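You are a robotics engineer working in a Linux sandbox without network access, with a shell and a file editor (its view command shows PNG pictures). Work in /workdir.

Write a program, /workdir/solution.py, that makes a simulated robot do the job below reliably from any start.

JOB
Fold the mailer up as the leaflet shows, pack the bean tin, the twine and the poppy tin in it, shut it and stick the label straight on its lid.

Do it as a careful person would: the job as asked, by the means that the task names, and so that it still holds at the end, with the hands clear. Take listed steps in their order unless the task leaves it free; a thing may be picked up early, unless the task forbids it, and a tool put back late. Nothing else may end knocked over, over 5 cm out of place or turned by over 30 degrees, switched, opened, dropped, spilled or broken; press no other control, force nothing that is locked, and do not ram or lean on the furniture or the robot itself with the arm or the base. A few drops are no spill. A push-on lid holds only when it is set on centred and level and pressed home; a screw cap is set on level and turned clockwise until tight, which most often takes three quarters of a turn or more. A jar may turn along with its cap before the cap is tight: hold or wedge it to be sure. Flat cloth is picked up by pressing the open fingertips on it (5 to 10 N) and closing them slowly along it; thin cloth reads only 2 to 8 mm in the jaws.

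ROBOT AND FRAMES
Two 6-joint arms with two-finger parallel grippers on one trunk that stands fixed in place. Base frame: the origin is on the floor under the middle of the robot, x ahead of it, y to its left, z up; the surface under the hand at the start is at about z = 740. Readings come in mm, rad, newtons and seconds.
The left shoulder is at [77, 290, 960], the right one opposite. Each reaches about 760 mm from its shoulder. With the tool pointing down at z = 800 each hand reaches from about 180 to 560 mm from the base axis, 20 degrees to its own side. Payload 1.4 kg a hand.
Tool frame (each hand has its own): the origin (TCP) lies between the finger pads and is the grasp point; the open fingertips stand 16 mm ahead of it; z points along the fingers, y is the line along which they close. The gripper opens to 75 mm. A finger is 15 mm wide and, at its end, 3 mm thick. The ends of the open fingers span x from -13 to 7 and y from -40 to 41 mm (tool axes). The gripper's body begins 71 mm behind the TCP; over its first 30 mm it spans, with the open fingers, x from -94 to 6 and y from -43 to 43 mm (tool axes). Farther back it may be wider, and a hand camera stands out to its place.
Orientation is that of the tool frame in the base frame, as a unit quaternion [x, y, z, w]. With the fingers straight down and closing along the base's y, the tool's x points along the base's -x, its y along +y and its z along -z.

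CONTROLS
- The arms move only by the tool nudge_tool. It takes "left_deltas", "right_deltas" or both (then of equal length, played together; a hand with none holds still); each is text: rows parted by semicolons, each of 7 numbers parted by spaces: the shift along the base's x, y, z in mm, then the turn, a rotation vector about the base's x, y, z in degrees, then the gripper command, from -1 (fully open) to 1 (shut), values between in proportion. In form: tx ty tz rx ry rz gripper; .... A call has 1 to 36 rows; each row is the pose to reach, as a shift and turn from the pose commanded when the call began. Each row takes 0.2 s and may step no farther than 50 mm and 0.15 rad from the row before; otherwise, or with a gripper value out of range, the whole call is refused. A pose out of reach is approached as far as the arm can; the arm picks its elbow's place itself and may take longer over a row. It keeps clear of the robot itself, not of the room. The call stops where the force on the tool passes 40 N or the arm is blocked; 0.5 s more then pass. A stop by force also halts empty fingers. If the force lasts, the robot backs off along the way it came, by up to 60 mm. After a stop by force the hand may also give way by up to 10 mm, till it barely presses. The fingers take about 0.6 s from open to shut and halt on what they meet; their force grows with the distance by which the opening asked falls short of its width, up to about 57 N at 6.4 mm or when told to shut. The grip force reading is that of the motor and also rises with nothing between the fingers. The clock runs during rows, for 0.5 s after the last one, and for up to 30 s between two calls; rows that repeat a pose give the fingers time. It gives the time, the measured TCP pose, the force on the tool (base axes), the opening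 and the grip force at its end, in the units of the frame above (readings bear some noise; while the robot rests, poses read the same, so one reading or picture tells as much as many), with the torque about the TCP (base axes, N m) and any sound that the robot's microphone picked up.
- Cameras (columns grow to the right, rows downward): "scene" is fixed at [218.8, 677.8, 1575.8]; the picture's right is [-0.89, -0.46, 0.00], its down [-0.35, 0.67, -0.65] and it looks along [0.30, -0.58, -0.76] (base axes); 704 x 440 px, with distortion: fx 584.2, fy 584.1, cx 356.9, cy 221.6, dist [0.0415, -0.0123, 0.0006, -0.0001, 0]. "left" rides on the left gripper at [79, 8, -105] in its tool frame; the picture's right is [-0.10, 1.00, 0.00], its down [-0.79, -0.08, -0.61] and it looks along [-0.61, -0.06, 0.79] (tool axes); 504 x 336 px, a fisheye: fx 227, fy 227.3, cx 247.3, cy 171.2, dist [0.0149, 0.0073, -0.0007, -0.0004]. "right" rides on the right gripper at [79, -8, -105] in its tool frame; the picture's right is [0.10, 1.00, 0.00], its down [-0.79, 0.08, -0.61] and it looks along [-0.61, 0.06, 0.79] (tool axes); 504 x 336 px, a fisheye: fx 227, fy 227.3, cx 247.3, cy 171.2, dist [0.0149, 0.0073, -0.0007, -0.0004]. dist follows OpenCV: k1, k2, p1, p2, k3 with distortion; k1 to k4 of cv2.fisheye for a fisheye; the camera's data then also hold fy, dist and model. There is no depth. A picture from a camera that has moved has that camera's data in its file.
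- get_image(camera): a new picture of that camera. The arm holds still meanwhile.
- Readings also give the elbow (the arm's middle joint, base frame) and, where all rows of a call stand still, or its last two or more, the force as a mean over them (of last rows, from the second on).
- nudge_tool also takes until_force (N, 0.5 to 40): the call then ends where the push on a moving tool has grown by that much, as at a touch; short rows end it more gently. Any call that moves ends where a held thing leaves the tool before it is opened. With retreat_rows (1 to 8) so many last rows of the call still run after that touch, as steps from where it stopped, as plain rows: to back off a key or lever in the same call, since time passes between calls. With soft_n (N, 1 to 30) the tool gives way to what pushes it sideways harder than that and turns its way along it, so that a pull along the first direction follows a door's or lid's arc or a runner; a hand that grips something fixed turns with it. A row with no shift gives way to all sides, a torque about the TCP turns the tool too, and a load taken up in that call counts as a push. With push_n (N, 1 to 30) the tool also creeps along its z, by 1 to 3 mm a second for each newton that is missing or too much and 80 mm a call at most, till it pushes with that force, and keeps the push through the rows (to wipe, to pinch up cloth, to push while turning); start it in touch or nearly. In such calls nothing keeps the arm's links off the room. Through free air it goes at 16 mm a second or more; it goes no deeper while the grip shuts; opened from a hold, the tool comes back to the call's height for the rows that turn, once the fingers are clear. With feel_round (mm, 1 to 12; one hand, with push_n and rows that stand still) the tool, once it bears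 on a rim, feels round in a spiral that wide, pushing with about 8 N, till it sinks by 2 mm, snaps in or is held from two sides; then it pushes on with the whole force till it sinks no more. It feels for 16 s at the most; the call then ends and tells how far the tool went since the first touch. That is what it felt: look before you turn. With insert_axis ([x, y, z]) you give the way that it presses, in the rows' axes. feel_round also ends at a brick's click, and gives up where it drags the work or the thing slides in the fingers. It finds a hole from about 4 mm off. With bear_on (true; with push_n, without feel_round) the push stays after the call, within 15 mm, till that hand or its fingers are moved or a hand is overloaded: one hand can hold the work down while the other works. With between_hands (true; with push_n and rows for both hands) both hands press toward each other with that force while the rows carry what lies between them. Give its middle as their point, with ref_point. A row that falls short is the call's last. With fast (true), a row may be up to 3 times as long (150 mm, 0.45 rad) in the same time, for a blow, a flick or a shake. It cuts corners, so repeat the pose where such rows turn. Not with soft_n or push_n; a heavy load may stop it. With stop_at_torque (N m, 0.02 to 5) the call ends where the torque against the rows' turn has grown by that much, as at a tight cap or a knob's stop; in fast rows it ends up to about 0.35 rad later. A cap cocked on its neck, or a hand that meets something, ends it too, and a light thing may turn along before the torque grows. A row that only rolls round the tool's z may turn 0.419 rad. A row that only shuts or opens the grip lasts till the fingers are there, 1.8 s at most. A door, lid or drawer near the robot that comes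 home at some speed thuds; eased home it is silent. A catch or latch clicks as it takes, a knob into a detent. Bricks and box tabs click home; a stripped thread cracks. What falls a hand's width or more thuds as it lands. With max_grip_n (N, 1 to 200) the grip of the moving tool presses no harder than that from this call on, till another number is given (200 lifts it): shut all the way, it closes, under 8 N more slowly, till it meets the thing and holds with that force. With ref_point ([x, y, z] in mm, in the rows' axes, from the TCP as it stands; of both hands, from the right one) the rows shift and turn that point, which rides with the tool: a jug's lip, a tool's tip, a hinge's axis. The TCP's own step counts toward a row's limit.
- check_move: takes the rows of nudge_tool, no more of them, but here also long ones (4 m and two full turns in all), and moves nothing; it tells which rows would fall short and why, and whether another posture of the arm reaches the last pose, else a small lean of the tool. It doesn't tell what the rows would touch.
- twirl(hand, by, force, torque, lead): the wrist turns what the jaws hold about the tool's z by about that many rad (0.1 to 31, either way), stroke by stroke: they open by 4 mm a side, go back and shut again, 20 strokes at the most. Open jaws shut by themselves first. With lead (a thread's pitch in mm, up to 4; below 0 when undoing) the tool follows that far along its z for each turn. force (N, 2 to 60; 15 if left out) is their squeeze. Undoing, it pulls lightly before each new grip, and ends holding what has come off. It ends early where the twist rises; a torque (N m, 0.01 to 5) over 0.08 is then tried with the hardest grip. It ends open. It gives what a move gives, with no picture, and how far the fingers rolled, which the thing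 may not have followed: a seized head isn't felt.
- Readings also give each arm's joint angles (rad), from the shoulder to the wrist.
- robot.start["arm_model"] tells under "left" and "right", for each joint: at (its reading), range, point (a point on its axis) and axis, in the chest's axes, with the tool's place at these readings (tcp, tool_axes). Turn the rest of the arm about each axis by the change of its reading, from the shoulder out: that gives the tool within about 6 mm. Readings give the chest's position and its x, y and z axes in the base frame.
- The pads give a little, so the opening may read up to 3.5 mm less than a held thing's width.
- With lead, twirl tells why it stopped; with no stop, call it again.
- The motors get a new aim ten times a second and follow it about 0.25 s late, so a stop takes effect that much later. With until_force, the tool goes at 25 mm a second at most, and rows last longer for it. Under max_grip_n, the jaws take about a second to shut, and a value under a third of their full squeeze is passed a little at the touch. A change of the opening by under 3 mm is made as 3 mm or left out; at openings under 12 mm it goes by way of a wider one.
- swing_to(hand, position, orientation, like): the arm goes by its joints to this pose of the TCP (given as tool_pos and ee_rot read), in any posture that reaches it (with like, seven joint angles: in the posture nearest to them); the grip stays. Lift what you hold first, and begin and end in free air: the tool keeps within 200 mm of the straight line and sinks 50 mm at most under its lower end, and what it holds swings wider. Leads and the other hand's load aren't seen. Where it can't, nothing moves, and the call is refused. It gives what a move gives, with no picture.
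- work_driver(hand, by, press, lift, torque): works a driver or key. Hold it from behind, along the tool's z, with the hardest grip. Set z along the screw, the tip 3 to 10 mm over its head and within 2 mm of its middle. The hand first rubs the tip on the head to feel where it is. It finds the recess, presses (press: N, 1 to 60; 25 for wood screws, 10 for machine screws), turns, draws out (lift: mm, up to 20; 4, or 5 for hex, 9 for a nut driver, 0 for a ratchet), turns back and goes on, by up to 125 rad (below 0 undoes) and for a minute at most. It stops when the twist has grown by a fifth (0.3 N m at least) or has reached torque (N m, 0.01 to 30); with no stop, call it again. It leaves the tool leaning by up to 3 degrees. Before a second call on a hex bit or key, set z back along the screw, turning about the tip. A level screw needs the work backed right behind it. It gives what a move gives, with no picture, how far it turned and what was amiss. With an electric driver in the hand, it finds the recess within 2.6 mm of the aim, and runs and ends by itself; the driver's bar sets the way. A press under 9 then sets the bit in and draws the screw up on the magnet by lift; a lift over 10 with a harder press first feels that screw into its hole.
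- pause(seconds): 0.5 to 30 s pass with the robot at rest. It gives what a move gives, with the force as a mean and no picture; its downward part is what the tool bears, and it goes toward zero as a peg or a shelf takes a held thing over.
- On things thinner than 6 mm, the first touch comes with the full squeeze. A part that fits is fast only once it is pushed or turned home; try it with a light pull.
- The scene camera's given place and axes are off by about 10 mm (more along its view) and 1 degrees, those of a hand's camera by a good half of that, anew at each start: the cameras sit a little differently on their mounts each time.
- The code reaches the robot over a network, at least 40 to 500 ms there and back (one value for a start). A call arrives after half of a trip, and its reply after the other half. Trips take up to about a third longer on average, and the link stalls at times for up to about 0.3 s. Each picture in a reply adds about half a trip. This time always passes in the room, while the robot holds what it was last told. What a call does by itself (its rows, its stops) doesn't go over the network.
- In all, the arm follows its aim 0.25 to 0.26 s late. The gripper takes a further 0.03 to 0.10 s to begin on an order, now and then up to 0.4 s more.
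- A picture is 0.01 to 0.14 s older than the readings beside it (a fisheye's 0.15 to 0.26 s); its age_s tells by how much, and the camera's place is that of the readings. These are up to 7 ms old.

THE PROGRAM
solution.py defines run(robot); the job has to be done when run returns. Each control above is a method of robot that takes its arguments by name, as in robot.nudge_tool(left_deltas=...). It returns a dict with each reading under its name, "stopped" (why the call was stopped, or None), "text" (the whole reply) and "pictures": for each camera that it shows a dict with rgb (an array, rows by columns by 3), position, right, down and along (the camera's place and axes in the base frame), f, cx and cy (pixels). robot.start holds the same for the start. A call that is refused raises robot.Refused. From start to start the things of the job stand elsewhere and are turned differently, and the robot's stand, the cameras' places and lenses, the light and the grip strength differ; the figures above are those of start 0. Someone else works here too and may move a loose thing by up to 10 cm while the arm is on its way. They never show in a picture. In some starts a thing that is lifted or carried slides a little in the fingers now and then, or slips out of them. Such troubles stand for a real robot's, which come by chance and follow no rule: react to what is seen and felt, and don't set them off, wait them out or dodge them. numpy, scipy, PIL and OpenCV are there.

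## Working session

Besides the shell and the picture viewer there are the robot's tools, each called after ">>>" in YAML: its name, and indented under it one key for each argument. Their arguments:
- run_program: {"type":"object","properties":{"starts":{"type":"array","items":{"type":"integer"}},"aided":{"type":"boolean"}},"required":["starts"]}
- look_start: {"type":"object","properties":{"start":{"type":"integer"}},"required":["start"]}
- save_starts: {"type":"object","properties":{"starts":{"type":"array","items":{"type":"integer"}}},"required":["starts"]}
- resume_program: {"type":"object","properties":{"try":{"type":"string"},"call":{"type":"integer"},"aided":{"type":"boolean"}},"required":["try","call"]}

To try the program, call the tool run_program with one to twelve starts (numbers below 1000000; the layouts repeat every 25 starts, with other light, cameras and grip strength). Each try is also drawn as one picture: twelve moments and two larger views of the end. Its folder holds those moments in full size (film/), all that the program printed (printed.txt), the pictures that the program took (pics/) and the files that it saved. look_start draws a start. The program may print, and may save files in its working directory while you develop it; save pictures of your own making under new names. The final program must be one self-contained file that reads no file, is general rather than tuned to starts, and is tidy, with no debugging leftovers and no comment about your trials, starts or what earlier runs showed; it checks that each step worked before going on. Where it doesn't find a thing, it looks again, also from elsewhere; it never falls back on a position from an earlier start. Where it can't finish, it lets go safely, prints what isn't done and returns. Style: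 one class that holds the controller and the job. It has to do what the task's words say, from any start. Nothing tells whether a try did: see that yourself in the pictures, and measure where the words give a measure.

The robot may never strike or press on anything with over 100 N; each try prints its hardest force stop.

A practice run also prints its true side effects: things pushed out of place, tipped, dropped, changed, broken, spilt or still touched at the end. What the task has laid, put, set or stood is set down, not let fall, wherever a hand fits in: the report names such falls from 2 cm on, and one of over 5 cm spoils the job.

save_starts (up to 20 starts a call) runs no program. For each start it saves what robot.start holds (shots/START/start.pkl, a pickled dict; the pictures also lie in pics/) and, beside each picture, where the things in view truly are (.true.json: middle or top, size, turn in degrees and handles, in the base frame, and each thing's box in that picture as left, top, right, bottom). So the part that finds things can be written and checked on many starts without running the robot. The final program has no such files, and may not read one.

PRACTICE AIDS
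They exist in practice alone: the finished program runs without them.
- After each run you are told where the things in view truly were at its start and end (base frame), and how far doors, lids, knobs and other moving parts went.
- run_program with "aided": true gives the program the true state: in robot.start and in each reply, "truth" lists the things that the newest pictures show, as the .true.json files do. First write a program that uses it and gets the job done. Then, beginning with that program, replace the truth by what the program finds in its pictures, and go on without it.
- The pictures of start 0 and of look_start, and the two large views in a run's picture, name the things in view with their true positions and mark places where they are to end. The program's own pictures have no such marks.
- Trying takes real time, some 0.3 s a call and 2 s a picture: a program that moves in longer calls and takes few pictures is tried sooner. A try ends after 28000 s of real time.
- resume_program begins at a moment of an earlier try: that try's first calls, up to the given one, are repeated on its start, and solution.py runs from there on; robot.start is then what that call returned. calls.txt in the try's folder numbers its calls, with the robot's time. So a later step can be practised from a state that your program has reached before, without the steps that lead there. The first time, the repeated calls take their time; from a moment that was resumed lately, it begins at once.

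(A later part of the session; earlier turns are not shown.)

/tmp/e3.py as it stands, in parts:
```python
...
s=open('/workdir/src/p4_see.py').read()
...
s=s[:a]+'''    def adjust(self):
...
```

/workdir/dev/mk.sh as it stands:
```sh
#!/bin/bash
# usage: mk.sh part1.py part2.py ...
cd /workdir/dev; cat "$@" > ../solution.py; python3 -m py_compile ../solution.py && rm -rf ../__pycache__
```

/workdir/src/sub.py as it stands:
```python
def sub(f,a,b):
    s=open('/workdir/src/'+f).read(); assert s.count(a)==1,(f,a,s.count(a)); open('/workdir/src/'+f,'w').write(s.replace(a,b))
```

```bash
cd /workdir/src; ls; wc -l *.py | tail -30; cat mk.sh
```

```text
drags.pkl
dry.py
hooks.py
job.py
mk.sh
mkprobe.py
off.py
p1_math.py
p2_vision.py
p3_control.py
p3a_tables.py
p4_see.py
p5_goods.py
p6_fold.py
p7_pack.py
p8_label.py
p9_end.py
pr.py
redo.py
show.sh
sub.py
t1.py
x1.py
x10.py
x11.py
x12.py
x13.py
x14.py
x15.py
x16.py
x17.py
x2.py
x3.py
x4.py
x5.py
x6.py
x7.py
x8.py
x9.py
   280 p3_control.py
    60 p3a_tables.py
   234 p4_see.py
   168 p5_goods.py
   453 p6_fold.py
   141 p7_pack.py
   155 p8_label.py
    52 p9_end.py
    10 pr.py
    38 redo.py
     2 sub.py
    13 t1.py
    27 x1.py
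    14 x10.py
    11 x11.py
    17 x12.py
    14 x13.py
    19 x14.py
    41 x15.py
    19 x16.py
    10 x17.py
    17 x2.py
     4 x3.py
    16 x4.py
     8 x5.py
    14 x6.py
    46 x7.py
    31 x8.py
    16 x9.py
  5031 total
#!/bin/bash
# mk.sh            -> final program
# mk.sh 'go(robot,...)' -> dev program
cd /workdir/src; cat p1_math.py p2_vision.py p3a_tables.py p3_control.py p4_see.py p5_goods.py p6_fold.py $(ls p7*.py p8*.py 2>/dev/null) p9_end.py > job.py
if [ -z "$1" ]; then cp job.py ../solution.py; else (cat job.py hooks.py; [ -n "$2" ] && cat "$2"; echo "def run(robot): $1") > ../solution.py; fi
python3 -m py_compile ../solution.py && rm -rf ../__pycache__
```

```bash
cd /workdir/src; grep -n "def " p6_fold.py; sed -n '/def square_back_wall/,/def raise_strip/p' p6_fold.py
```

```text
3:    def prepare(self):
26:    def lane(self, room, x, y):
31:    def plan_drag(self, x, y):
57:    def near(self, x, y, slack):
61:    def bring(self, x, y):
63:        def drag(attempt):
78:    def carry(self, hand, x, y, yaw, press):
90:    def prise(self, hand, edge, inward, lean, top, length, spare):
95:        def load(angle, arm, force, moment=0):
99:        def turned(foot, arm, angle, **more):
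103:        def tilt():
107:        def closing_line(arm):
110:        def grip():
147:    def break_crease(self, hand, crease, edge, inward, lean, top, length):
148:        def act(attempt):
157:    def break_creases(self):
169:    def behind_back_wall(self, angle, radius, off, lean, push=1., slide=0., y=62):
174:    def reach_behind_lid(self, hand):
185:    def fold_back_wall(self, attempt):
196:    def fold_front_wall(self, attempt):
200:        def hooked(angle, share=1.):
225:    def raise_front_wall(self):
233:    def raise_back_wall(self):
244:    def hold_front_wall(self, hand, y, room):
248:        def carry(_):
266:    def release_front_wall(self, unsure=None):
275:    def fold_ear(self, hand, wall, force):
281:        def against(angle, off, lean, push=force):
302:    def fold_ears(self):
303:        def act(attempt):
313:    def square_back_wall(self, hand):
315:        def nudge(attempt):
330:    def raise_strip(self, hand, hook):
332:        def swung(angle, lean=None, push=0.):
344:    def roll_strip(self, hand, slack):
349:        def ironing(outer, top, inner, radius, lean, gap, push, drag=0.5, off=2):
363:    def seat_strip(self, hand):
386:    def press_ridge(self, hand):
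388:        def on_ridge(outer, top, inward, down, off=1.5):
399:    def straddle_strip(self, hand):
401:        def astride(outer, radius, lean, gap, push, off=1.5):
409:    def roll_wall(self, hand):
410:        def bend():
413:        def look():
416:        def lift(attempt):
420:        def act(attempt):
445:    def roll_right_wall(self):
449:    def roll_left_wall(self):
    def square_back_wall(self, hand):
        """Nudge the back wall upright; a side wall only rolls over ears that stand square."""
        def nudge(attempt):
            behind = self.behind_back_wall
            self.reach_behind_lid(hand)
            self.move(hand, *(behind(angle, 215, off, lean) for angle, off, lean in BACK_SWEEP[2:4]),
                      behind(90 + 4 * attempt, 215, 14.5, (9, 56, 5), 1 + attempt / 2), wait(3))
            self.move(hand, behind(80, 215, 16, (10, 62, 10), 0), behind(65, 215, 20, (15, 65, 15), 0),
                      behind(65, 239, 20, (15, 50, 10), 0, y=150))
            self.look(hand, HIGH_VIEW, {'back': (60, 100), 'lid': (-10, 30)})

        for attempt, enough in enumerate((84, 82, 80)):
            if self.angle('back') < enough:
                nudge(attempt)

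    # ------------------------------------------------------------ side walls

    def raise_strip(self, hand, hook):
```

```bash
cd /workdir/src; sed -n 1,90p p6_fold.py; sed -n 165,460p p6_fold.py
```

```text
    # ------------------------------------------------------------ making room

    def prepare(self):
        """Calibrate, find everything, clear the goods away and bring the blank before the robot."""
        self.survey_table(self.calibrate({'right': 11, 'left': 10}))
        self.spread_arms()
        for name in (*GOODS, 'label'):
            self.find(name)
        self.work_x = min(392, self.table.near + 112) if self.table.near > 235 else min(375, self.table.far - 328)
        self.hold_x = np.clip(self.table.near + 64, 388, 396)
        ear_y = self.lane(EAR_ROOM, self.hold_x, 0)
        self.work_y = self.lane(FLAT_ROOM, self.work_x, max(-56, ear_y))
        swept = [np.add(HAND_ROOM, [x, self.work_y]) for x in (self.work_x, 400)]
        swept.append(np.add(oblong(-70, 70, -STRIP_END - 15, 0), [self.hold_x, ear_y]))
        yaw = wrapped(self.angle('yaw'))
        for x, y, turn in np.linspace([*self.state[:2], yaw], [self.work_x, self.work_y, 0], 16):
            swept += [(outline[:, :2] - [x, y]) * (1 + abs(yaw) / 1000) + [x, y] for outline in panel_outlines(flat_state(x, y, turn))]
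        self.park('left')
        self.clear_away(swept)
        self.rise('right', 150)
        self.look('right', LOW_VIEW)
        self.bring(self.work_x, self.work_y)
        self.calibrate({'right': 12, 'left': 13})
        self.fly('left', *HIGH_VIEW)

    def lane(self, room, x, y):
        """How far to the right of this place the mailer has to be for the left hand to clear the label feeder."""
        feeder = drawn([self.footprint('label')])
        return next((lane for lane in np.arange(y, -220, -4) if not (drawn([np.add(room, [x, lane])]) & feeder).any()), -220)

    def plan_drag(self, x, y):
        """Where a fingertip has to start and end to draw the mailer toward a place, clear of all else; and the state after it."""
        flat, table = self.angle('back') < 8, self.table
        spots = [complex(along, across) for along in (-40, 0, 40) for across in range(-220, 221, 22)
                 if abs(across) < 165 or self.angle('right inner') < 8]
        spots += [complex(along, across) for along in (100, 170, 230) for across in (-60, 0, 60)]
        slides = np.outer(np.geomspace(10, 200, 10), np.exp(1j * np.radians(range(0, 360, 15))))
        spots, slides = (part.ravel() for part in np.meshgrid([spot for spot in spots if flat or spot.real < -20], slides))
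        origin, yaw = complex(*self.state[:2]), np.radians(wrapped(self.angle('yaw')))
        middles, yaws = dragged(origin + DRAG_MIDDLE * np.exp(1j * yaw), yaw, spots, slides)
        tips = origin + spots * np.exp(1j * yaw) + [0 * slides, slides * (1 + 5 / np.abs(slides))]

        room = distances([self.footprint(name) for name in self.things] + [oblong(table.far + 12, 999, -620, 660)] * int(flat))
        rims = middles[..., None] + (blank_rim() - DRAG_MIDDLE) * np.exp(1j * yaws[..., None])
        crowding = np.maximum(0, 12 - on_map(room, rims).min(-1)).max(0)
        overhang = np.maximum(0, np.maximum(table.near + 95 - middles.real, table.right + 140 - middles.imag)).max(0)
        stretch = np.maximum(0, np.abs(tips - complex(*shoulder('right')[:2])) - 500).max(0)
        barred = ((tips.real < max(280, table.near + 25)) | (tips.imag < table.right + 25)
                  | (on_map(distances([self.footprint('label')]), tips) < 90)).any(0) | (stretch > 140)
        miss = np.hypot(np.abs(middles[-1] - complex(x + DRAG_MIDDLE, y)), (250 + 150 * abs(yaw)) * yaws[-1])
        best = np.argmin(miss + 2 * crowding + 3 * overhang + 0.2 * stretch + 1e4 * barred)

        state, place = self.state.copy(), middles[-1, best] - DRAG_MIDDLE * np.exp(1j * yaws[-1, best])
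        state[[0, 1, 5]] = place.real, place.imag, self.angle('yaw') + np.degrees(yaws[-1, best] - yaw)
        return *(np.array([tip.real, tip.imag, TABLE + CARD / 2 + 3]) for tip in tips[:, best]), state

    def near(self, x, y, slack):
        """Whether the mailer lies at this place, square to the robot, within (mm, mm, degrees)."""
        return bool(np.all(np.abs([self.angle('x') - x, self.angle('y') - y, wrapped(self.angle('yaw'))]) < slack))

    def bring(self, x, y):
        """Slide the unfolded mailer to a place."""
        def drag(attempt):
            if not attempt:
                self.park('left')
            start, end, state = self.plan_drag(x, y)
            spin = state[5] - self.state[5]
            turn = yawed(-spin / 2) @ reaching('right', [start + 60 * UP, end + 60 * UP])[1]
            self.travel('right', start + 90 * UP, turn, 0)
            self.glide('right', dict(tip=start + 9 * UP, pace=20), dict(tip=start, pace=4))
            self.slide('right', end, yawed(spin) @ turn, 11)
            self.rise('right', 100)
            self.state = state
            self.look('right', LOW_VIEW, {'base': (0, 28)} if self.angle('back') > 8 else None)

        self.until('the mailer cannot be brought into place', lambda: self.near(x, y, (9, 16, 3.5)), drag, 20)

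    def carry(self, hand, x, y, yaw, press):
        """Move the mailer along with the hand that is on it."""
        tip, turn = self.arms[hand].goal
        spin = np.clip(wrapped(yaw - self.angle('yaw')), -40, 40)
        goal = np.r_[x, y, self.angle('z')] + yawed(spin) @ (tip - self.state[:3])
        way = unit(goal - tip)
        self.glide(hand, dict(load=(0.35 * way - UP) * press, rows=2), dict(tip=goal + 3 * way, turn=yawed(spin) @ turn, pace=12),
                   dict(tip=goal, load=-press * UP, rows=2))
        self.expect(dict(x=x, y=y, yaw=self.angle('yaw') + spin))

    # ------------------------------------------------------------ breaking the creases

    def prise(self, hand, edge, inward, lean, top, length, spare):
        self.fly('left', *HIGH_VIEW)

    # ------------------------------------------------------------ front and back walls

    def behind_back_wall(self, angle, radius, off, lean, push=1., slide=0., y=62):
        """The step that puts the fingertips behind the back wall or the lid, this far from the bottom crease."""
        turn, shift = panel('back', back=angle)
        return step(turn @ [WALL_X + radius, y, -off] + shift, lean, push=turn @ [-slide, 0, push], pace=20)

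    def reach_behind_lid(self, hand):
        """Bring the fingertips behind the tuck flap; gives the angle at which they stand."""
        if self.angle('back') < 50:
            self.fly(hand, (200, 250, 150), (25, 45, 0), 0)
            self.move(hand, step((262, 135, 62), (30, 62, 0), pace=25), step((270, 110, 42), (30, 65, 0)), step((274, 62, 38)))
            return 0
        self.fly(hand, (30, 230, 220), (15, 45, 0), 0)
        self.move(hand, self.behind_back_wall(50, 215, 25, (20, 55, 10), 0, y=150),
                  self.behind_back_wall(50, 215, 25, (20, 66, 10), 0))
        return 50

    def fold_back_wall(self, attempt):
        """Card springs back by half, so the wall is pressed nearly flat on the base."""
        hand, behind = 'right', self.behind_back_wall
        start = self.reach_behind_lid(hand)
        self.move(hand, *(one for angle, off, lean in BACK_SWEEP if angle > start for one in (behind(angle, 215, off, lean), wait(2))))
        self.move(hand, *(one for values in BACK_PRESS for one in (behind(*values), wait(3))))
        self.move(hand, behind(*BACK_PRESS[-1][:4], BACK_PRESS[-1][4] + 2 * attempt), wait(8 + 5 * attempt))
        self.move(hand, *(behind(*values) for values in BACK_RELEASE), step((120, 170, 260), (15, 45, 0), pace=25))
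        self.expect({'back': 86, 'base': 0, 'left back_ear': -20, 'right back_ear': -20})
        self.look(hand, HIGH_VIEW, {'back': (0, 100), 'lid': (-10, 30)})

    def fold_front_wall(self, attempt):
        """Hook the wall with one finger and fold it well past upright."""
        hand, y, lean = 'right', 15, (np.interp(self.angle('x'), [345, 360], [4, 12]), 28, -82)

        def hooked(angle, share=1.):
            gap = np.interp(angle, [30, 75], [FULL_GAP, 42])
            at = (on_panel('front', [-134.3, y, 0], front=angle) + [4, 0, -17] if angle < 80
                  else on_panel('front', [-119, y, -1.5], front=angle))
            push = (panel('front', front=angle)[0][:, 2] * np.interp(angle, [100, 140], [2.2, 3.2 + attempt])
                    + [np.interp(angle, [40, 80], [1.5, 0]), 0, 0])
            return step(at, (np.interp(angle, [75, 115], [lean[0], 22]), *lean[1:]), gap=gap, finger=-gap / 2, push=share * push)

        start = self.angle('front') if self.angle('front') > 40 else 0
        self.fly(hand, (-90, 150, 200), (10, 20, -70), FULL_GAP)
        if start:
            self.fly(hand, (-135, y, 110), lean, finger=-37.5)
            self.move(hand, step((-135, y, 45), finger=-37.5))
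        else:
            self.fly(hand, (-145, y, 70), lean, finger=-37.5)
            self.move(hand, step((-145, y, 15), finger=-37.5), step((-145, y, 5), finger=-37.5, pace=4), wait(2),
                      step((-128, y, 5), finger=-37.5, push=(2.5, 0, 0), rows=4), wait(2))
        self.move(hand, *(one for angle in (30, 45, 60, 75, 95, 115, 130) if angle > start - 15
                          for one in (hooked(angle), wait(3))), wait(10))
        self.move(hand, *(hooked(angle, 0) for angle in (115, 100, 85)), step((-112, y, 55), lean, gap=60, finger=-30),
                  step((-115, y, 110), finger=-30, pace=20))
        self.fly(hand, (-90, 150, 200), (10, 20, -70))
        self.expect({'front': 66})
        self.look(hand, HIGH_VIEW, {'front': (0, 100)})

    def raise_front_wall(self):
        """The other hand holds the base in line with the push; anywhere else the mailer would turn about it."""
        self.hold_down('left', (32, 20), (-18, 24, -90), 14, 0, 85)
        self.expect({'base': 0})
        self.look('right', HIGH_VIEW, {'back': (0, 40)})
        self.until('the front wall does not stand', lambda: self.angle('front') > 54, self.fold_front_wall)
        self.rise('left', 150)

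    def raise_back_wall(self):
        """The other hand holds the end of the side strip, where the lid passes clear of it."""
        self.fly('left', (-30, 215, 150), (10, 15, 0), 52)
        self.hold_down('left', (-6, 198), (8, 12, 0), 18, 52, 100)
        self.expect({'left inner': 0})
        self.look('right', HIGH_VIEW, {'back': (0, 40)})
        self.until('the back wall does not stand', lambda: self.angle('back') > 81, self.fold_back_wall)
        self.rise('left', 100)
        self.expect({'left inner': 13})
        self.fly('left', *HIGH_VIEW)

    def hold_front_wall(self, hand, y, room):
        """Hold the mailer by its front wall, and that wall upright, at a place where the other arm reaches all round."""
        x, y = self.hold_x, self.lane(room, self.hold_x, y) if hand == 'right' else y

        def carry(_):
            self.carry(hand, x, y, 0, 3)
            self.bear_down(hand, 12)
            self.look(OTHER[hand])

        if self.holder == hand:
            return
        self.release_front_wall()
        self.holder, top = hand, on_panel('front', [-128, 55, 0], front=self.angle('front'))[0]
        self.fly(hand, (-70, 190, 170), (0, 15, -80), 50)
        self.fly(hand, (top, 55, 115), (1.5, 20, -90))
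        self.move(hand, step((top, 55, 52), pace=12), step((-WALL_X - 1, 55, 48), pace=5, gap=0), wait(4), max_grip_n=40)
        self.anchor(hand)
        self.bear_down(hand, 12)
        self.expect({'front': 90})
        self.look(OTHER[hand], HIGH_VIEW, {'front': (50, 100)})
        self.until('the mailer cannot be slid into place', lambda: self.near(x, y - 6, (12, 17, 4)), carry)

    def release_front_wall(self, unsure=None):
        hand, self.holder = self.holder, None
        if hand:
            self.move(hand, step(push=NO_PUSH, rows=2), step(gap=55, rows=4), max_grip_n=200)
            self.rise(hand, 125)
            self.look(hand, HIGH_VIEW, {'front': (50, 100), **(unsure or {})})

    # ------------------------------------------------------------ ears

    def fold_ear(self, hand, wall, force):
        """Sweep an ear round, low down, till it nearly lies on its wall."""
        ear, sign, stand = wall + '_ear', 1 if wall == 'back' else -1, self.angle(wall)
        first = self.angle(f'{hand} {ear}') if self.angle(f'{hand} {ear}') > 10 else min(-8, self.angle(f'{hand} {ear}'))
        path = [(first, *EAR_SWEEP[wall][0][1:]), *(one for one in EAR_SWEEP[wall] if one[0] > first)]

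        def against(angle, off, lean, push=force):
            give = np.interp(angle, [90, 150], [0, 10]) if wall == 'back' and push else 0
            turn, shift = panel(ear, **{wall: max(stand - give, min(stand, 62)), ear: angle})
            radius = WALL_X + np.interp(angle, [30, 120], [16, 26])
            return step(turn @ [sign * radius, 132, -off] + shift, lean, push=turn[:, 2] * push)

        start = against(min(first, 0), path[0][1] + (20 if wall == 'back' else 12), None)['at']
        self.fly(hand, (-30, 220, 170), (10, 20, 0), 0)
        self.fly(hand, start + [0, 70, 50], path[0][2])
        self.move(hand, step(start + [0, 45, 5], pace=15), step(start), wait(2))
        self.move(hand, *(one for values in path for one in (against(*values), wait(3))), wait(8))
        jammed = np.linalg.norm((self.pose(hand)[0] - self.arms[hand].goal[0])[:2]) > 14
        out = against(75, 16, None)['at']
        self.move(hand, *(against(*values, 0) for values in EAR_SWEEP[wall][-2:2:-1]), step(out),
                  step(out - 80 * leaning(EAR_SWEEP[wall][3][2])[:, 2], pace=20),
                  step((-30, 200, 170), (10, 20, EAR_SWEEP[wall][3][2][2]), pace=30))
        self.expect({f'{hand} {ear}': 88})
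        self.look(hand, HIGH_VIEW, {f'{hand} {ear}': (-30, 110), wall: (55, 100)})
        if jammed:
            self.expect({f'{hand} {ear}': min(50, self.angle(f'{hand} {ear}'))})

    def fold_ears(self):
        def act(attempt):
            if attempt:
                self.release_front_wall()
            self.hold_front_wall(OTHER[hand], self.work_y, EAR_ROOM)
            self.fold_ear(hand, wall, 1.8 + 1.2 * attempt)

        for hand in ('left', 'right'):
            for wall in ('front', 'back'):
                self.until(f'the {hand} {wall} ear is not in', lambda: self.angle(f'{hand} {wall}_ear') > 55, act)

    def square_back_wall(self, hand):
        """Nudge the back wall upright; a side wall only rolls over ears that stand square."""
        def nudge(attempt):
            behind = self.behind_back_wall
            self.reach_behind_lid(hand)
            self.move(hand, *(behind(angle, 215, off, lean) for angle, off, lean in BACK_SWEEP[2:4]),
                      behind(90 + 4 * attempt, 215, 14.5, (9, 56, 5), 1 + attempt / 2), wait(3))
            self.move(hand, behind(80, 215, 16, (10, 62, 10), 0), behind(65, 215, 20, (15, 65, 15), 0),
                      behind(65, 239, 20, (15, 50, 10), 0, y=150))
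            self.look(hand, HIGH_VIEW, {'back': (60, 100), 'lid': (-10, 30)})

        for attempt, enough in enumerate((84, 82, 80)):
            if self.angle('back') < enough:
                nudge(attempt)

    # ------------------------------------------------------------ side walls

    def raise_strip(self, hand, hook):
        """Hook the strip by its end and swing it up, which sets the side wall's bottom crease."""
        def swung(angle, lean=None, push=0.):
            return step(on_panel('outer', [ROLL_X, STRIP_END - hook, 0], outer=angle), lean, pace=10 if push else 20,
                        push=panel('outer', outer=angle)[0][:, 2] * push - [0, bool(push) and angle < 30, 0])

        self.fly(hand, (-30, 220, 170), (10, 20, 0), 0)
        self.fly(hand, (ROLL_X, 262, 60), (5, 35, 0))
        self.move(hand, step((ROLL_X, 260, 15)), step((ROLL_X, 258, 3), pace=4),
                  step((ROLL_X, 256 - hook, 3), push=(0, -2, 0), rows=4))
        self.move(hand, *(swung(angle, (5 + angle / 9, 35 - angle / 9, 0), 0.8) for angle in (8, 20, 35, 50, 65, 80, 95, 110)), wait(3))
        self.move(hand, *(swung(angle) for angle in (90, 70, 50)), step((ROLL_X, 230, 90), (10, 55, 0), pace=20))
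        self.expect({hand + ' outer': 44, hand + ' inner': 19})

    def roll_strip(self, hand, slack):
        """Iron the strip over the ears with the pad of the upper finger, top crease first.

        If it snags and pushes the holding hand away by more than `slack`, back off and give False.
        """
        def ironing(outer, top, inner, radius, lean, gap, push, drag=0.5, off=2):
            turn, shift = panel('inner', outer=outer, top=top, inner=inner)
            return step(turn @ [ROLL_X, INNER_Y + radius, -off] + shift, (np.interp(lean, [25, 55], [20, 12]), lean, 0),
                        gap=gap, finger=-gap / 2, push=push * (turn[:, 2] + drag * turn[:, 1]))

        self.fly(hand, (ROLL_X, 230, 90), (10, 55, 0))
        self.move(hand, ironing(43, 1, 25, 15, 55, 10, 0, off=25))
        held = self.pose(self.holder)[0]
        for values in ROLL_PATH:
            if not self.move(hand, ironing(*values), wait(2)) or np.linalg.norm(self.pose(self.holder)[0] - held) > slack:
                self.move(hand, step(self.where(hand) - 110 * leaning(self.arms[hand].lean)[:, 2], push=NO_PUSH))
                return False
        return True

    def seat_strip(self, hand):
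        """Squeeze the rolled wall and rock it; True once the tabs have clicked into the base.

        Tilting the hand out lifts the inner side, so that its tabs pass over the base; tilting it in drives them down.
        """
        self.clicks = 0
        for _ in range(6):
            self.move(hand, step((ROLL_X, 95.5, 32), (20, 3, 0), push=(0, 0, -2), rows=3), step(gap=0, rows=3), max_grip_n=14)
            width = self.opening(hand)
            if width < 2 or self.where(hand)[2] > 52:
                self.move(hand, step(self.where(hand), push=NO_PUSH, gap=30, rows=4), max_grip_n=200)
                break
            if width > 12:
                self.move(hand, step((ROLL_X, 96, 34), (20, 13, 0), push=NO_PUSH, rows=6), wait(2), max_grip_n=35)
            for lean in (4, -2, -6, -10):
                if width < 20 and self.clicks < 2 and (lean > 0 or self.opening(hand) < 14):
                    self.move(hand, step((ROLL_X, 95.5, 31), (20, lean, 0), push=(0, 0, -8), rows=4), wait(2), max_grip_n=30)
            self.move(hand, step(push=NO_PUSH, rows=2), step(gap=30, rows=3), max_grip_n=200)
            if self.clicks:
                break
        self.move(hand, step((ROLL_X - 10, 95.5, 120), (20, 3, 0), pace=20))
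        return self.clicks > 0

    def press_ridge(self, hand):
        """Draw a bent strip upright by its ridge and press that down on the ears, which sets the top crease."""
        def on_ridge(outer, top, inward, down, off=1.5):
            return step(on_panel('top', [ROLL_X, INNER_Y, 0], outer=outer, top=top) + [0, 1, off], RIDGE_LEAN,
                        push=(0, -inward, -down), rows=2)

        start = self.angle(hand + ' outer')
        self.fly(hand, on_ridge(start, 38, 0, 0, 70)['at'], RIDGE_LEAN, 0)
        self.move(hand, on_ridge(start, 38, 0, 0, 14), on_ridge(start, 38, 1.5, 2), wait(2))
        self.move(hand, *(one for outer in (60, 70, 80, 90) if outer > start for one in (on_ridge(outer, 42, 3, 3), wait(2))))
        self.move(hand, on_ridge(90, 60, 4, 10), on_ridge(90, 88, 4, 20), wait(8))
        self.move(hand, on_ridge(90, 70, 2, 3), *(on_ridge(outer, 52, 0, 1) for outer in (78, 66, 55)), on_ridge(55, 52, 0, 0, 70))

    def straddle_strip(self, hand):
        """Push a bent strip upright with one finger and close the other on its inner side."""
        def astride(outer, radius, lean, gap, push, off=1.5):
            turn, shift = panel('outer', outer=outer)
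            return step(turn @ [ROLL_X, WALL_Y + radius, -off] + shift, (15, lean, 0), gap=gap, finger=gap / 2, push=push * turn[:, 2])

        self.fly(hand, (ROLL_X, 175, 75), (15, 55, 0), FULL_GAP, FULL_GAP / 2)
        self.move(hand, astride(50, 58, 55, FULL_GAP, 0, 22))
        self.move(hand, *(one for values in STRADDLE_PATH for one in (astride(*values), wait(3))))

    def roll_wall(self, hand):
        def bend():
            return self.angle(hand + ' top') + self.angle(hand + ' inner')

        def look():
            self.look(hand, HIGH_VIEW, {hand + ' outer': (0, 92), hand + ' inner': (0, 110), 'back': (60, 100)})

        def lift(attempt):
            self.raise_strip(hand, 16 + 4 * attempt)
            look()

        def act(attempt):
            self.until(f'the {hand} strip does not rise', lambda: self.angle(hand + ' outer') > 30, lift, 4)
            self.square_back_wall(hand)
            self.fly(hand, (-30, 220, 170), (10, 20, 0), 0)
            if bend() < 60:
                if not self.roll_strip(hand, 5.5 + 3 * attempt):
                    return look()
            elif self.angle(hand + ' outer') > 75:
                self.fly(hand, (ROLL_X - 10, 95.5, 120), (20, 3, 0), 34)
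            else:
                self.press_ridge(hand)
                self.straddle_strip(hand)
            if self.seat_strip(hand):
                self.locked = {**self.locked, **{f'{hand} {crease}': angle for crease, angle in ROLLED.items()}}
                self.locked.update(front=90, back=89.5)
                self.expect(self.locked)
            else:
                self.expect({hand + ' outer': 51, hand + ' top': 40, hand + ' inner': 70})
                look()
                if self.angle(hand + ' outer') > 75:
                    self.expect({f'{hand} {crease}': angle for crease, angle in ROLLED.items()})

        self.until(f'the {hand} wall is not rolled', lambda: hand + ' outer' in self.locked, act, 5)
        self.fly(hand, *HIGH_VIEW)

    def roll_right_wall(self):
        self.hold_front_wall('left', self.work_y, ROLL_ROOM)
        self.roll_wall('right')

    def roll_left_wall(self):
        self.hold_front_wall('right', self.work_y, ROLL_ROOM)
        self.roll_wall('left')
        self.carry('right', 390, -35, 0, 3)
        self.release_front_wall()
```

```bash
cd /workdir/src; cat hooks.py | head -150; cat p9_end.py
```

```text
# ================================================================ DEV ONLY
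import pickle, glob, os, time, threading, _thread, traceback
np.set_printoptions(precision=1, suppress=True, linewidth=200)
def dbg(*a):
    with open('dbg.txt', 'a') as f: print(*a, file=f)
def watchdog(sec):
    def stop():
        _thread.interrupt_main(); time.sleep(30); os._exit(1)
    t = threading.Timer(sec, stop); t.daemon = True; t.start()
TRUE = {'front wall': 'front', 'back wall': 'back', 'lid': 'lid', 'tuck flap': 'tuck'}
for _h in HANDS:
    TRUE.update({f'{_h} {a}': f'{_h} {b}' for a, b in (('front ear', 'front_ear'), ('back ear', 'back_ear'), ('lid wing', 'wing'), ('outer wall', 'outer'), ('wall top', 'top'), ('inner wall', 'inner'))})
def short(k): return k.replace('left ', 'L').replace('right ', 'R').replace('front_ear', 'fe').replace('back_ear', 'be')
class Spy:
    def __init__(s, robot, n): s.robot = robot; s.n = n; s.Refused = robot.Refused; s.start = robot.start; s.job = None; s.pics = 0
    def __getattr__(s, k):
        f = getattr(s.robot, k)
        def g(**kw):
            s.n += 1; r = f(**kw); s.job.note(r); s.pics += k == 'get_image'
            ex = [l for l in r['text'].split('\n') if not l.startswith(('time', 'left_', 'right_', 'chest', 'left joints', 'right joints', 'stops so', 'picture', 'truth'))]
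            if k != 'get_image' and (ex or r['stopped']): dbg('   >>', s.n, str(ex)[:260])
            return r
        return g
class Dev(MailerJob):
    verbose = True; holder = carried = None; locked = {}; reviving = False; detail = (); quiet = ('prise', 'slide', 'pick', 'clear_away', 'hover'); correct = False
    def __init__(s, robot):
        s.truth = {}; s.fresh = {}; s.said = {}; s.gauge = None; s.views = []; s.looks = []; s.note(robot.start)
        super().__init__(Spy(robot, 0)); s.robot.job = s
    def __getstate__(s): return {k: v for k, v in s.__dict__.items() if k not in ('robot', 'views', 'looks', 'reading')}
    def keep(s, name=None):
        s.calls = s.robot.n; os.makedirs('st', exist_ok=True); pickle.dump(s.__getstate__(), open(f'st/{name or s.calls}.pkl', 'wb'))
    def mark(s, name): s.keep(name); dbg('MARK', name, 'call', s.robot.n, 'real %.0f' % (time.time() - T0))
    def note(s, r):
        T = {t['name']: t for t in r.get('truth', [])}; s.truth.update(T); s.fresh = {TRUE[k[7:]]: t['now'] for k, t in T.items() if k[7:] in TRUE}
        m = T.get('mailer')
        if m:
            B = yawed(m['yaw'] + 90)
            for w, kids in (('back', ('lid', 'left back ear', 'right back ear')), ('front', ('left front ear', 'right front ear'))):
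                for k in kids:
                    t = T.get('mailer ' + k)
                    if t and w not in s.fresh and m['tilt'] < 3:
                        if k == 'lid': v = B.T @ (np.array(t['pivot']) - m['centre']) - [61.3, 0, 0]
                        else: v = B.T @ t['axis']; v = v * np.sign(v[2] + 1e-6) * [1 if w == 'back' else -1, 1, 1]
                        if v[2] > 0.1: s.fresh[w] = np.degrees(np.arctan2(v[2], v[0]))
            s.fresh.update(x=m['centre'][0], y=m['centre'][1], yaw=wrapped(m['yaw'] + 90), tilt=m['tilt'])
            if s.gauge is not None:
                p = s.mine(m['centre']); s.fresh.update(x=p[0], y=p[1], yaw=s.fresh['yaw'] + s.gauge[2])
        t, m = T.get('label'), T.get('mailer lid')
        if m and getattr(s, 'labelling', 0): s.lid = m
        if t and hasattr(s, 'lid'):
            m = s.lid; yaw = heading(m['axis']) + 90; v = yawed(yaw).T @ (np.array(t['centre']) - m['centre'])
            s.fresh.update(lx=v[0], ly=v[1], lz=t['centre'][2], lyaw=wrapped(t['yaw'] + 90 - yaw), ltilt=t['tilt'])
            if 'label feeder' in T: s.fresh.update(fx=T['label feeder']['centre'][0], fy=T['label feeder']['centre'][1])
    def label_on_lid(s):
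        f = super().label_on_lid(); dbg(s.robot.n, 'LABEL seen', f and (np.round(f.place[:2], 1), round(f.yaw, 1)), 'true', [round(s.fresh.get(k, 99), 1) for k in ('lx', 'ly', 'lyaw', 'lid')], s.state[[0, 1, 5]]); return f
    def stick_label(s):
        s.labelling = 1; super().stick_label()
    def mine(s, p): return yawed(s.gauge[2]) @ (np.array(p, float) - s.gauge[0]) + s.gauge[1] if s.gauge is not None else np.array(p, float)
    def changes(s):
        a = {k: round(v) for k, v in s.fresh.items() if abs(v - s.said.get(k, 0)) > 1.6}; s.said.update(a)
        return ' '.join('%s=%d' % (short(k), v) for k, v in a.items())
    def play(s, hand, plan, **o):
        ok = super().play(hand, plan, **o); s.keep(); tag = [f.name for f in traceback.extract_stack() if f.name not in ('play', 'glide', 'move', 'sweep', 'travel', 'fly', '<lambda>', '<genexpr>', 'insist', 'play2')][-1]
        if s.verbose and tag not in ('calibrate_hand', 'spread_arms') + s.quiet:
            c = s.changes(); axes = s.site(hand)[1]; e = axes.T @ (s.pose(hand)[0] - s.arms[hand].goal[0])
            if c or tag in s.detail or not (tag in ('look', 'rise') or np.linalg.norm(e) < 7):
                dbg(s.robot.n, tag, hand[0], np.round(s.where(hand)), 'err', np.round(e), 'op %.0f' % s.opening(hand), *(['F', np.round(axes.T @ s.reading[hand + '_force'])] if np.abs(s.arms[hand].load[:3]).max() > 6 else []), *(['tilt %.1f gf %.0f' % (np.degrees(np.arcsin(s.pose(hand)[1][2, 1])), s.reading[hand + '_grip_force'])] if tag == 'prise' else []), c)
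        if s.fresh.get('tilt', 0) > 50: raise RuntimeError('tipped')
        return ok
    def see(s, camera):
        v = super().see(camera); v.index = s.robot.pics - 1
        s.views.append(dict({k: getattr(v, k) for k in ('camera', 'lens', 'eye', 'axes', 'doubt', 'arms', 'given', 'index')}, cast=s.casts[camera], call=s.robot.n, fresh=dict(s.fresh), state=s.state.copy(),
                            things={k: (s.mine(t['centre']), t['yaw'] + (s.gauge[2] if s.gauge else 0), t['tilt']) for k, t in s.truth.items() if k in (*GOODS, 'label')}))
        s.keep(); return v
    def learn(s, view):
        ok = super().learn(view)
        if not ok: dbg('  learn failed', s.robot.n, view.camera)
        return ok
    def calibrate(s, counts):
        v = super().calibrate(counts); m = s.truth.get('mailer')
        dbg('calibrated', {c: '%.1f' % np.mean([np.sum(s.misfit(k, s.calibration) ** 2) / 6 for k in s.sights if k.camera == c] or [0]) for c in UNKNOWNS}, s.state[[0, 1, 5]], m and (m['centre'], m['yaw'] + 90))
        for h in HANDS: dbg('   ', h, 'lag', s.arms[h].lag * 1e3, 'bias', s.arms[h].bias * 1e3, 'foot', s.errors(h)[30:33], 'cam', s.errors(h)[6:9])
        if m:
            a = np.array(s.truth['mailer left inner wall']['pivot']) - s.truth['mailer right inner wall']['pivot'] if all(f'mailer {h} inner wall' in s.truth for h in HANDS) else level(m['yaw'] + 180)
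            yaw = heading(a) - 90; yaw = yaw if abs(wrapped(yaw - m['yaw'] - 90)) < 0.7 else m['yaw'] + 90
            s.gauge = np.r_[m['centre'][:2], 0], np.r_[s.state[:2], 0], wrapped(s.state[5] - yaw)
        return v
    def survey_table(s, view): super().survey_table(view); dbg(s.table)
    def spot(s, view, name):
        f = super().spot(view, name); t = s.truth.get(name)
        dbg(s.robot.n, 'spot', name, view.camera, f and (f.place[:2], round(f.yaw), round(f.miss, 1)), 'err', f and t and ((f.place - s.mine(t['centre']))[:2], round(wrapped(f.yaw - t['yaw'] - (90 if name == 'label' else 0), 180)))); return f
    def estimate(s, views, unsure):
        fit = super().estimate(views, unsure); s.last = Record(found=fit.found, share=fit.share, spread=fit.spread)
        s.looks.append(dict(views=[v.index for v in views], unsure=unsure, locked=dict(s.locked), prior=s.state.copy(), fit=fit.state.copy(), fresh=dict(s.fresh))); return fit
    def look(s, hand, stance=HIGH_VIEW, unsure=None):
        try: super().look(hand, stance, unsure)
        except RuntimeError as e:
            dbg('LOOK FAILED', e)
            if not (s.correct and s.fresh): raise
        true = {}
        for v in s.views[-3:]: true.update(v['fresh'])
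        bad = {k: s.angle(k) - v for k, v in true.items() if k in SLOT and abs(s.angle(k) - v) > (1.4 if k in ('x', 'y', 'yaw') else 2.5 if k in (unsure or ()) or k in ('front', 'back') else 6)}
        dbg(s.robot.n, 'LOOK', hand[0], '%d %.2f' % (s.last.found, s.last.share), ' '.join('%s=%.0f' % (short(k), s.angle(k)) for k in unsure or ()), '| off:', ' '.join('%s%+.0f' % (short(k), v) for k, v in bad.items()), '|', s.changes())
        if s.correct and true.get('tilt', 0) < 4: s.expect({k: true[k] for k, v in bad.items() if abs(v) > 4})
        s.keep()
    def carry_out(s, name, stage):
        ok = super().carry_out(name, stage)
        if ok: s.mark(stage.__name__)
        if ok and stage.__name__ in ('pack', 'shut'):
            T = s.truth; m = T['mailer']; B = yawed(m['yaw'] + 90); dbg('GOODS', *[np.round(B.T @ (np.array(T[k]['centre']) - np.r_[m['centre'][:2], 740])) for k in GOODS])
        s.save(); return ok
    def withdraw(s): dbg('SETBACK', traceback.format_exc().strip().split('\n')[-1], [f.name for f in traceback.extract_tb(__import__('sys').exc_info()[2])]); super().withdraw()
    def stages(s):
        L = super().stages(); names = [f.__name__ for _, f in L]
        return [a for a in L[names.index(s.first) if s.first else 0:names.index(s.final) + 1 if s.final else None]]
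    def save(s): pickle.dump((s.views, s.looks), open('log.pkl', 'wb'))
def begin(robot, state=None):
    global T0; T0 = time.time()
    if state is None: return Dev(robot)
    D = [pickle.load(open(glob.glob('/workdir/runs/%s*/st/%s.pkl' % tuple(one.split('/')))[0], 'rb')) for one in state.split('|')]
    d = Dev.__new__(Dev); d.__dict__.update(min(D, key=lambda k: sum(min(np.linalg.norm(k['arms'][h].sent[0] - robot.start[h + '_tool_pos']), np.linalg.norm(forward(h, k['arms'][h].joints)[0] - robot.start[h + '_tool_pos'])) for h in HANDS)))
    d.views = []; d.looks = []; d.robot = Spy(robot, d.calls); d.robot.job = d; d.reading = robot.start; return d
def go(robot, state=None, first=None, final=None, limit=2400, extra=None, until=None):
    if until: limit = until - time.time()
    if until and limit < 420: return
    watchdog(limit); d = begin(robot, state); d.first = first; d.final = final
    try: extra(d) if extra else d.work()
    except BaseException: dbg(traceback.format_exc()); print(traceback.format_exc()[-600:])
    dbg('END', d.robot.n, 'real %.0f' % (time.time() - T0)); d.save()

    # ------------------------------------------------------------ the job

    def stages(self):
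        return [('making room', self.prepare), ('breaking the creases', self.break_creases),
                ('the front wall', self.raise_front_wall), ('the back wall', self.raise_back_wall),
                ('the ears', self.fold_ears), ('the right wall', self.roll_right_wall), ('the left wall', self.roll_left_wall),
                ('packing', self.pack), ('the wings', self.fold_wings), ('shutting the lid', self.shut),
                ('laying the label', self.stick_label), ('pressing the label on', self.press_label)]

    def withdraw(self):
        """Set down what is carried, open both hands and take them up."""
        self.holder = None
        for hand in HANDS:
            try:
                if hand == 'right' and self.carried and self.holding():
                    self.rise(hand, 130)
                    self.set_aside()
                self.glide(hand, dict(load=NO_PUSH, rows=2), dict(gap=max(self.opening(hand), 40), rows=4), max_grip_n=200)
                self.rise(hand, 200)
            except (RuntimeError, self.robot.Refused) as trouble:
                print(f'The {hand} hand could not withdraw: {trouble}')
        self.carried = None

    def take_stock(self):
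        """After a setback, see how the mailer stands now."""
        self.fly('left', *HIGH_VIEW)
        self.look('right', HIGH_VIEW, {'front': (0, 100), 'back': (0, 100)})

    def carry_out(self, name, stage):
        """Run a stage, and after a setback once more; False if it stays undone."""
        for attempt in range(2):
            try:
                if attempt and stage != self.prepare:
                    self.take_stock()
                stage()
                return True
            except (RuntimeError, ValueError, self.robot.Refused) as trouble:
                print(f'Setback in {name}: {trouble}.')
                self.withdraw()
        return False

    def work(self):
        stages = self.stages()
        while stages and self.carry_out(*stages[0]):
            del stages[0]
        if stages:
            print(f'Not done: {", ".join(name for name, _ in stages)}.')


def run(robot):
    MailerJob(robot).work()
```

```bash
cd /workdir/src; python3 - <<'E'
from sub import sub
sub('p6_fold.py',"behind(90 + 4 * attempt, 215, 14.5","behind(87 + 4 * attempt, 215, 14.5")
sub('hooks.py',"if ok and stage.__name__ in ('pack', 'shut'):","if ok and s.truth and stage.__name__ in ('pack', 'shut'):")
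E
./mk.sh && python3 dry.py | tail -5; ./mk.sh "go(robot,until=$(( $(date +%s) + 7000 )))"; tail -2 ../solution.py
```

```text
((300, 460, 35), (-1, -90, 38)) 35 528 
((300, 460, -35), (1, 90, 54)) 40 608 peel_label l trunk 5
((300, 300, 35), (-1, -90, 54)) 35 525 peel_label l trunk 5
((600, 460, -36), (1, 90, 62)) 40 609 approach_label l span 0
((330, 330, -10), (1, 90, 46)) 40 607 peel_label l trunk 3
    dbg('END', d.robot.n, 'real %.0f' % (time.time() - T0)); d.save()
def run(robot): go(robot,until=1798602551)
```

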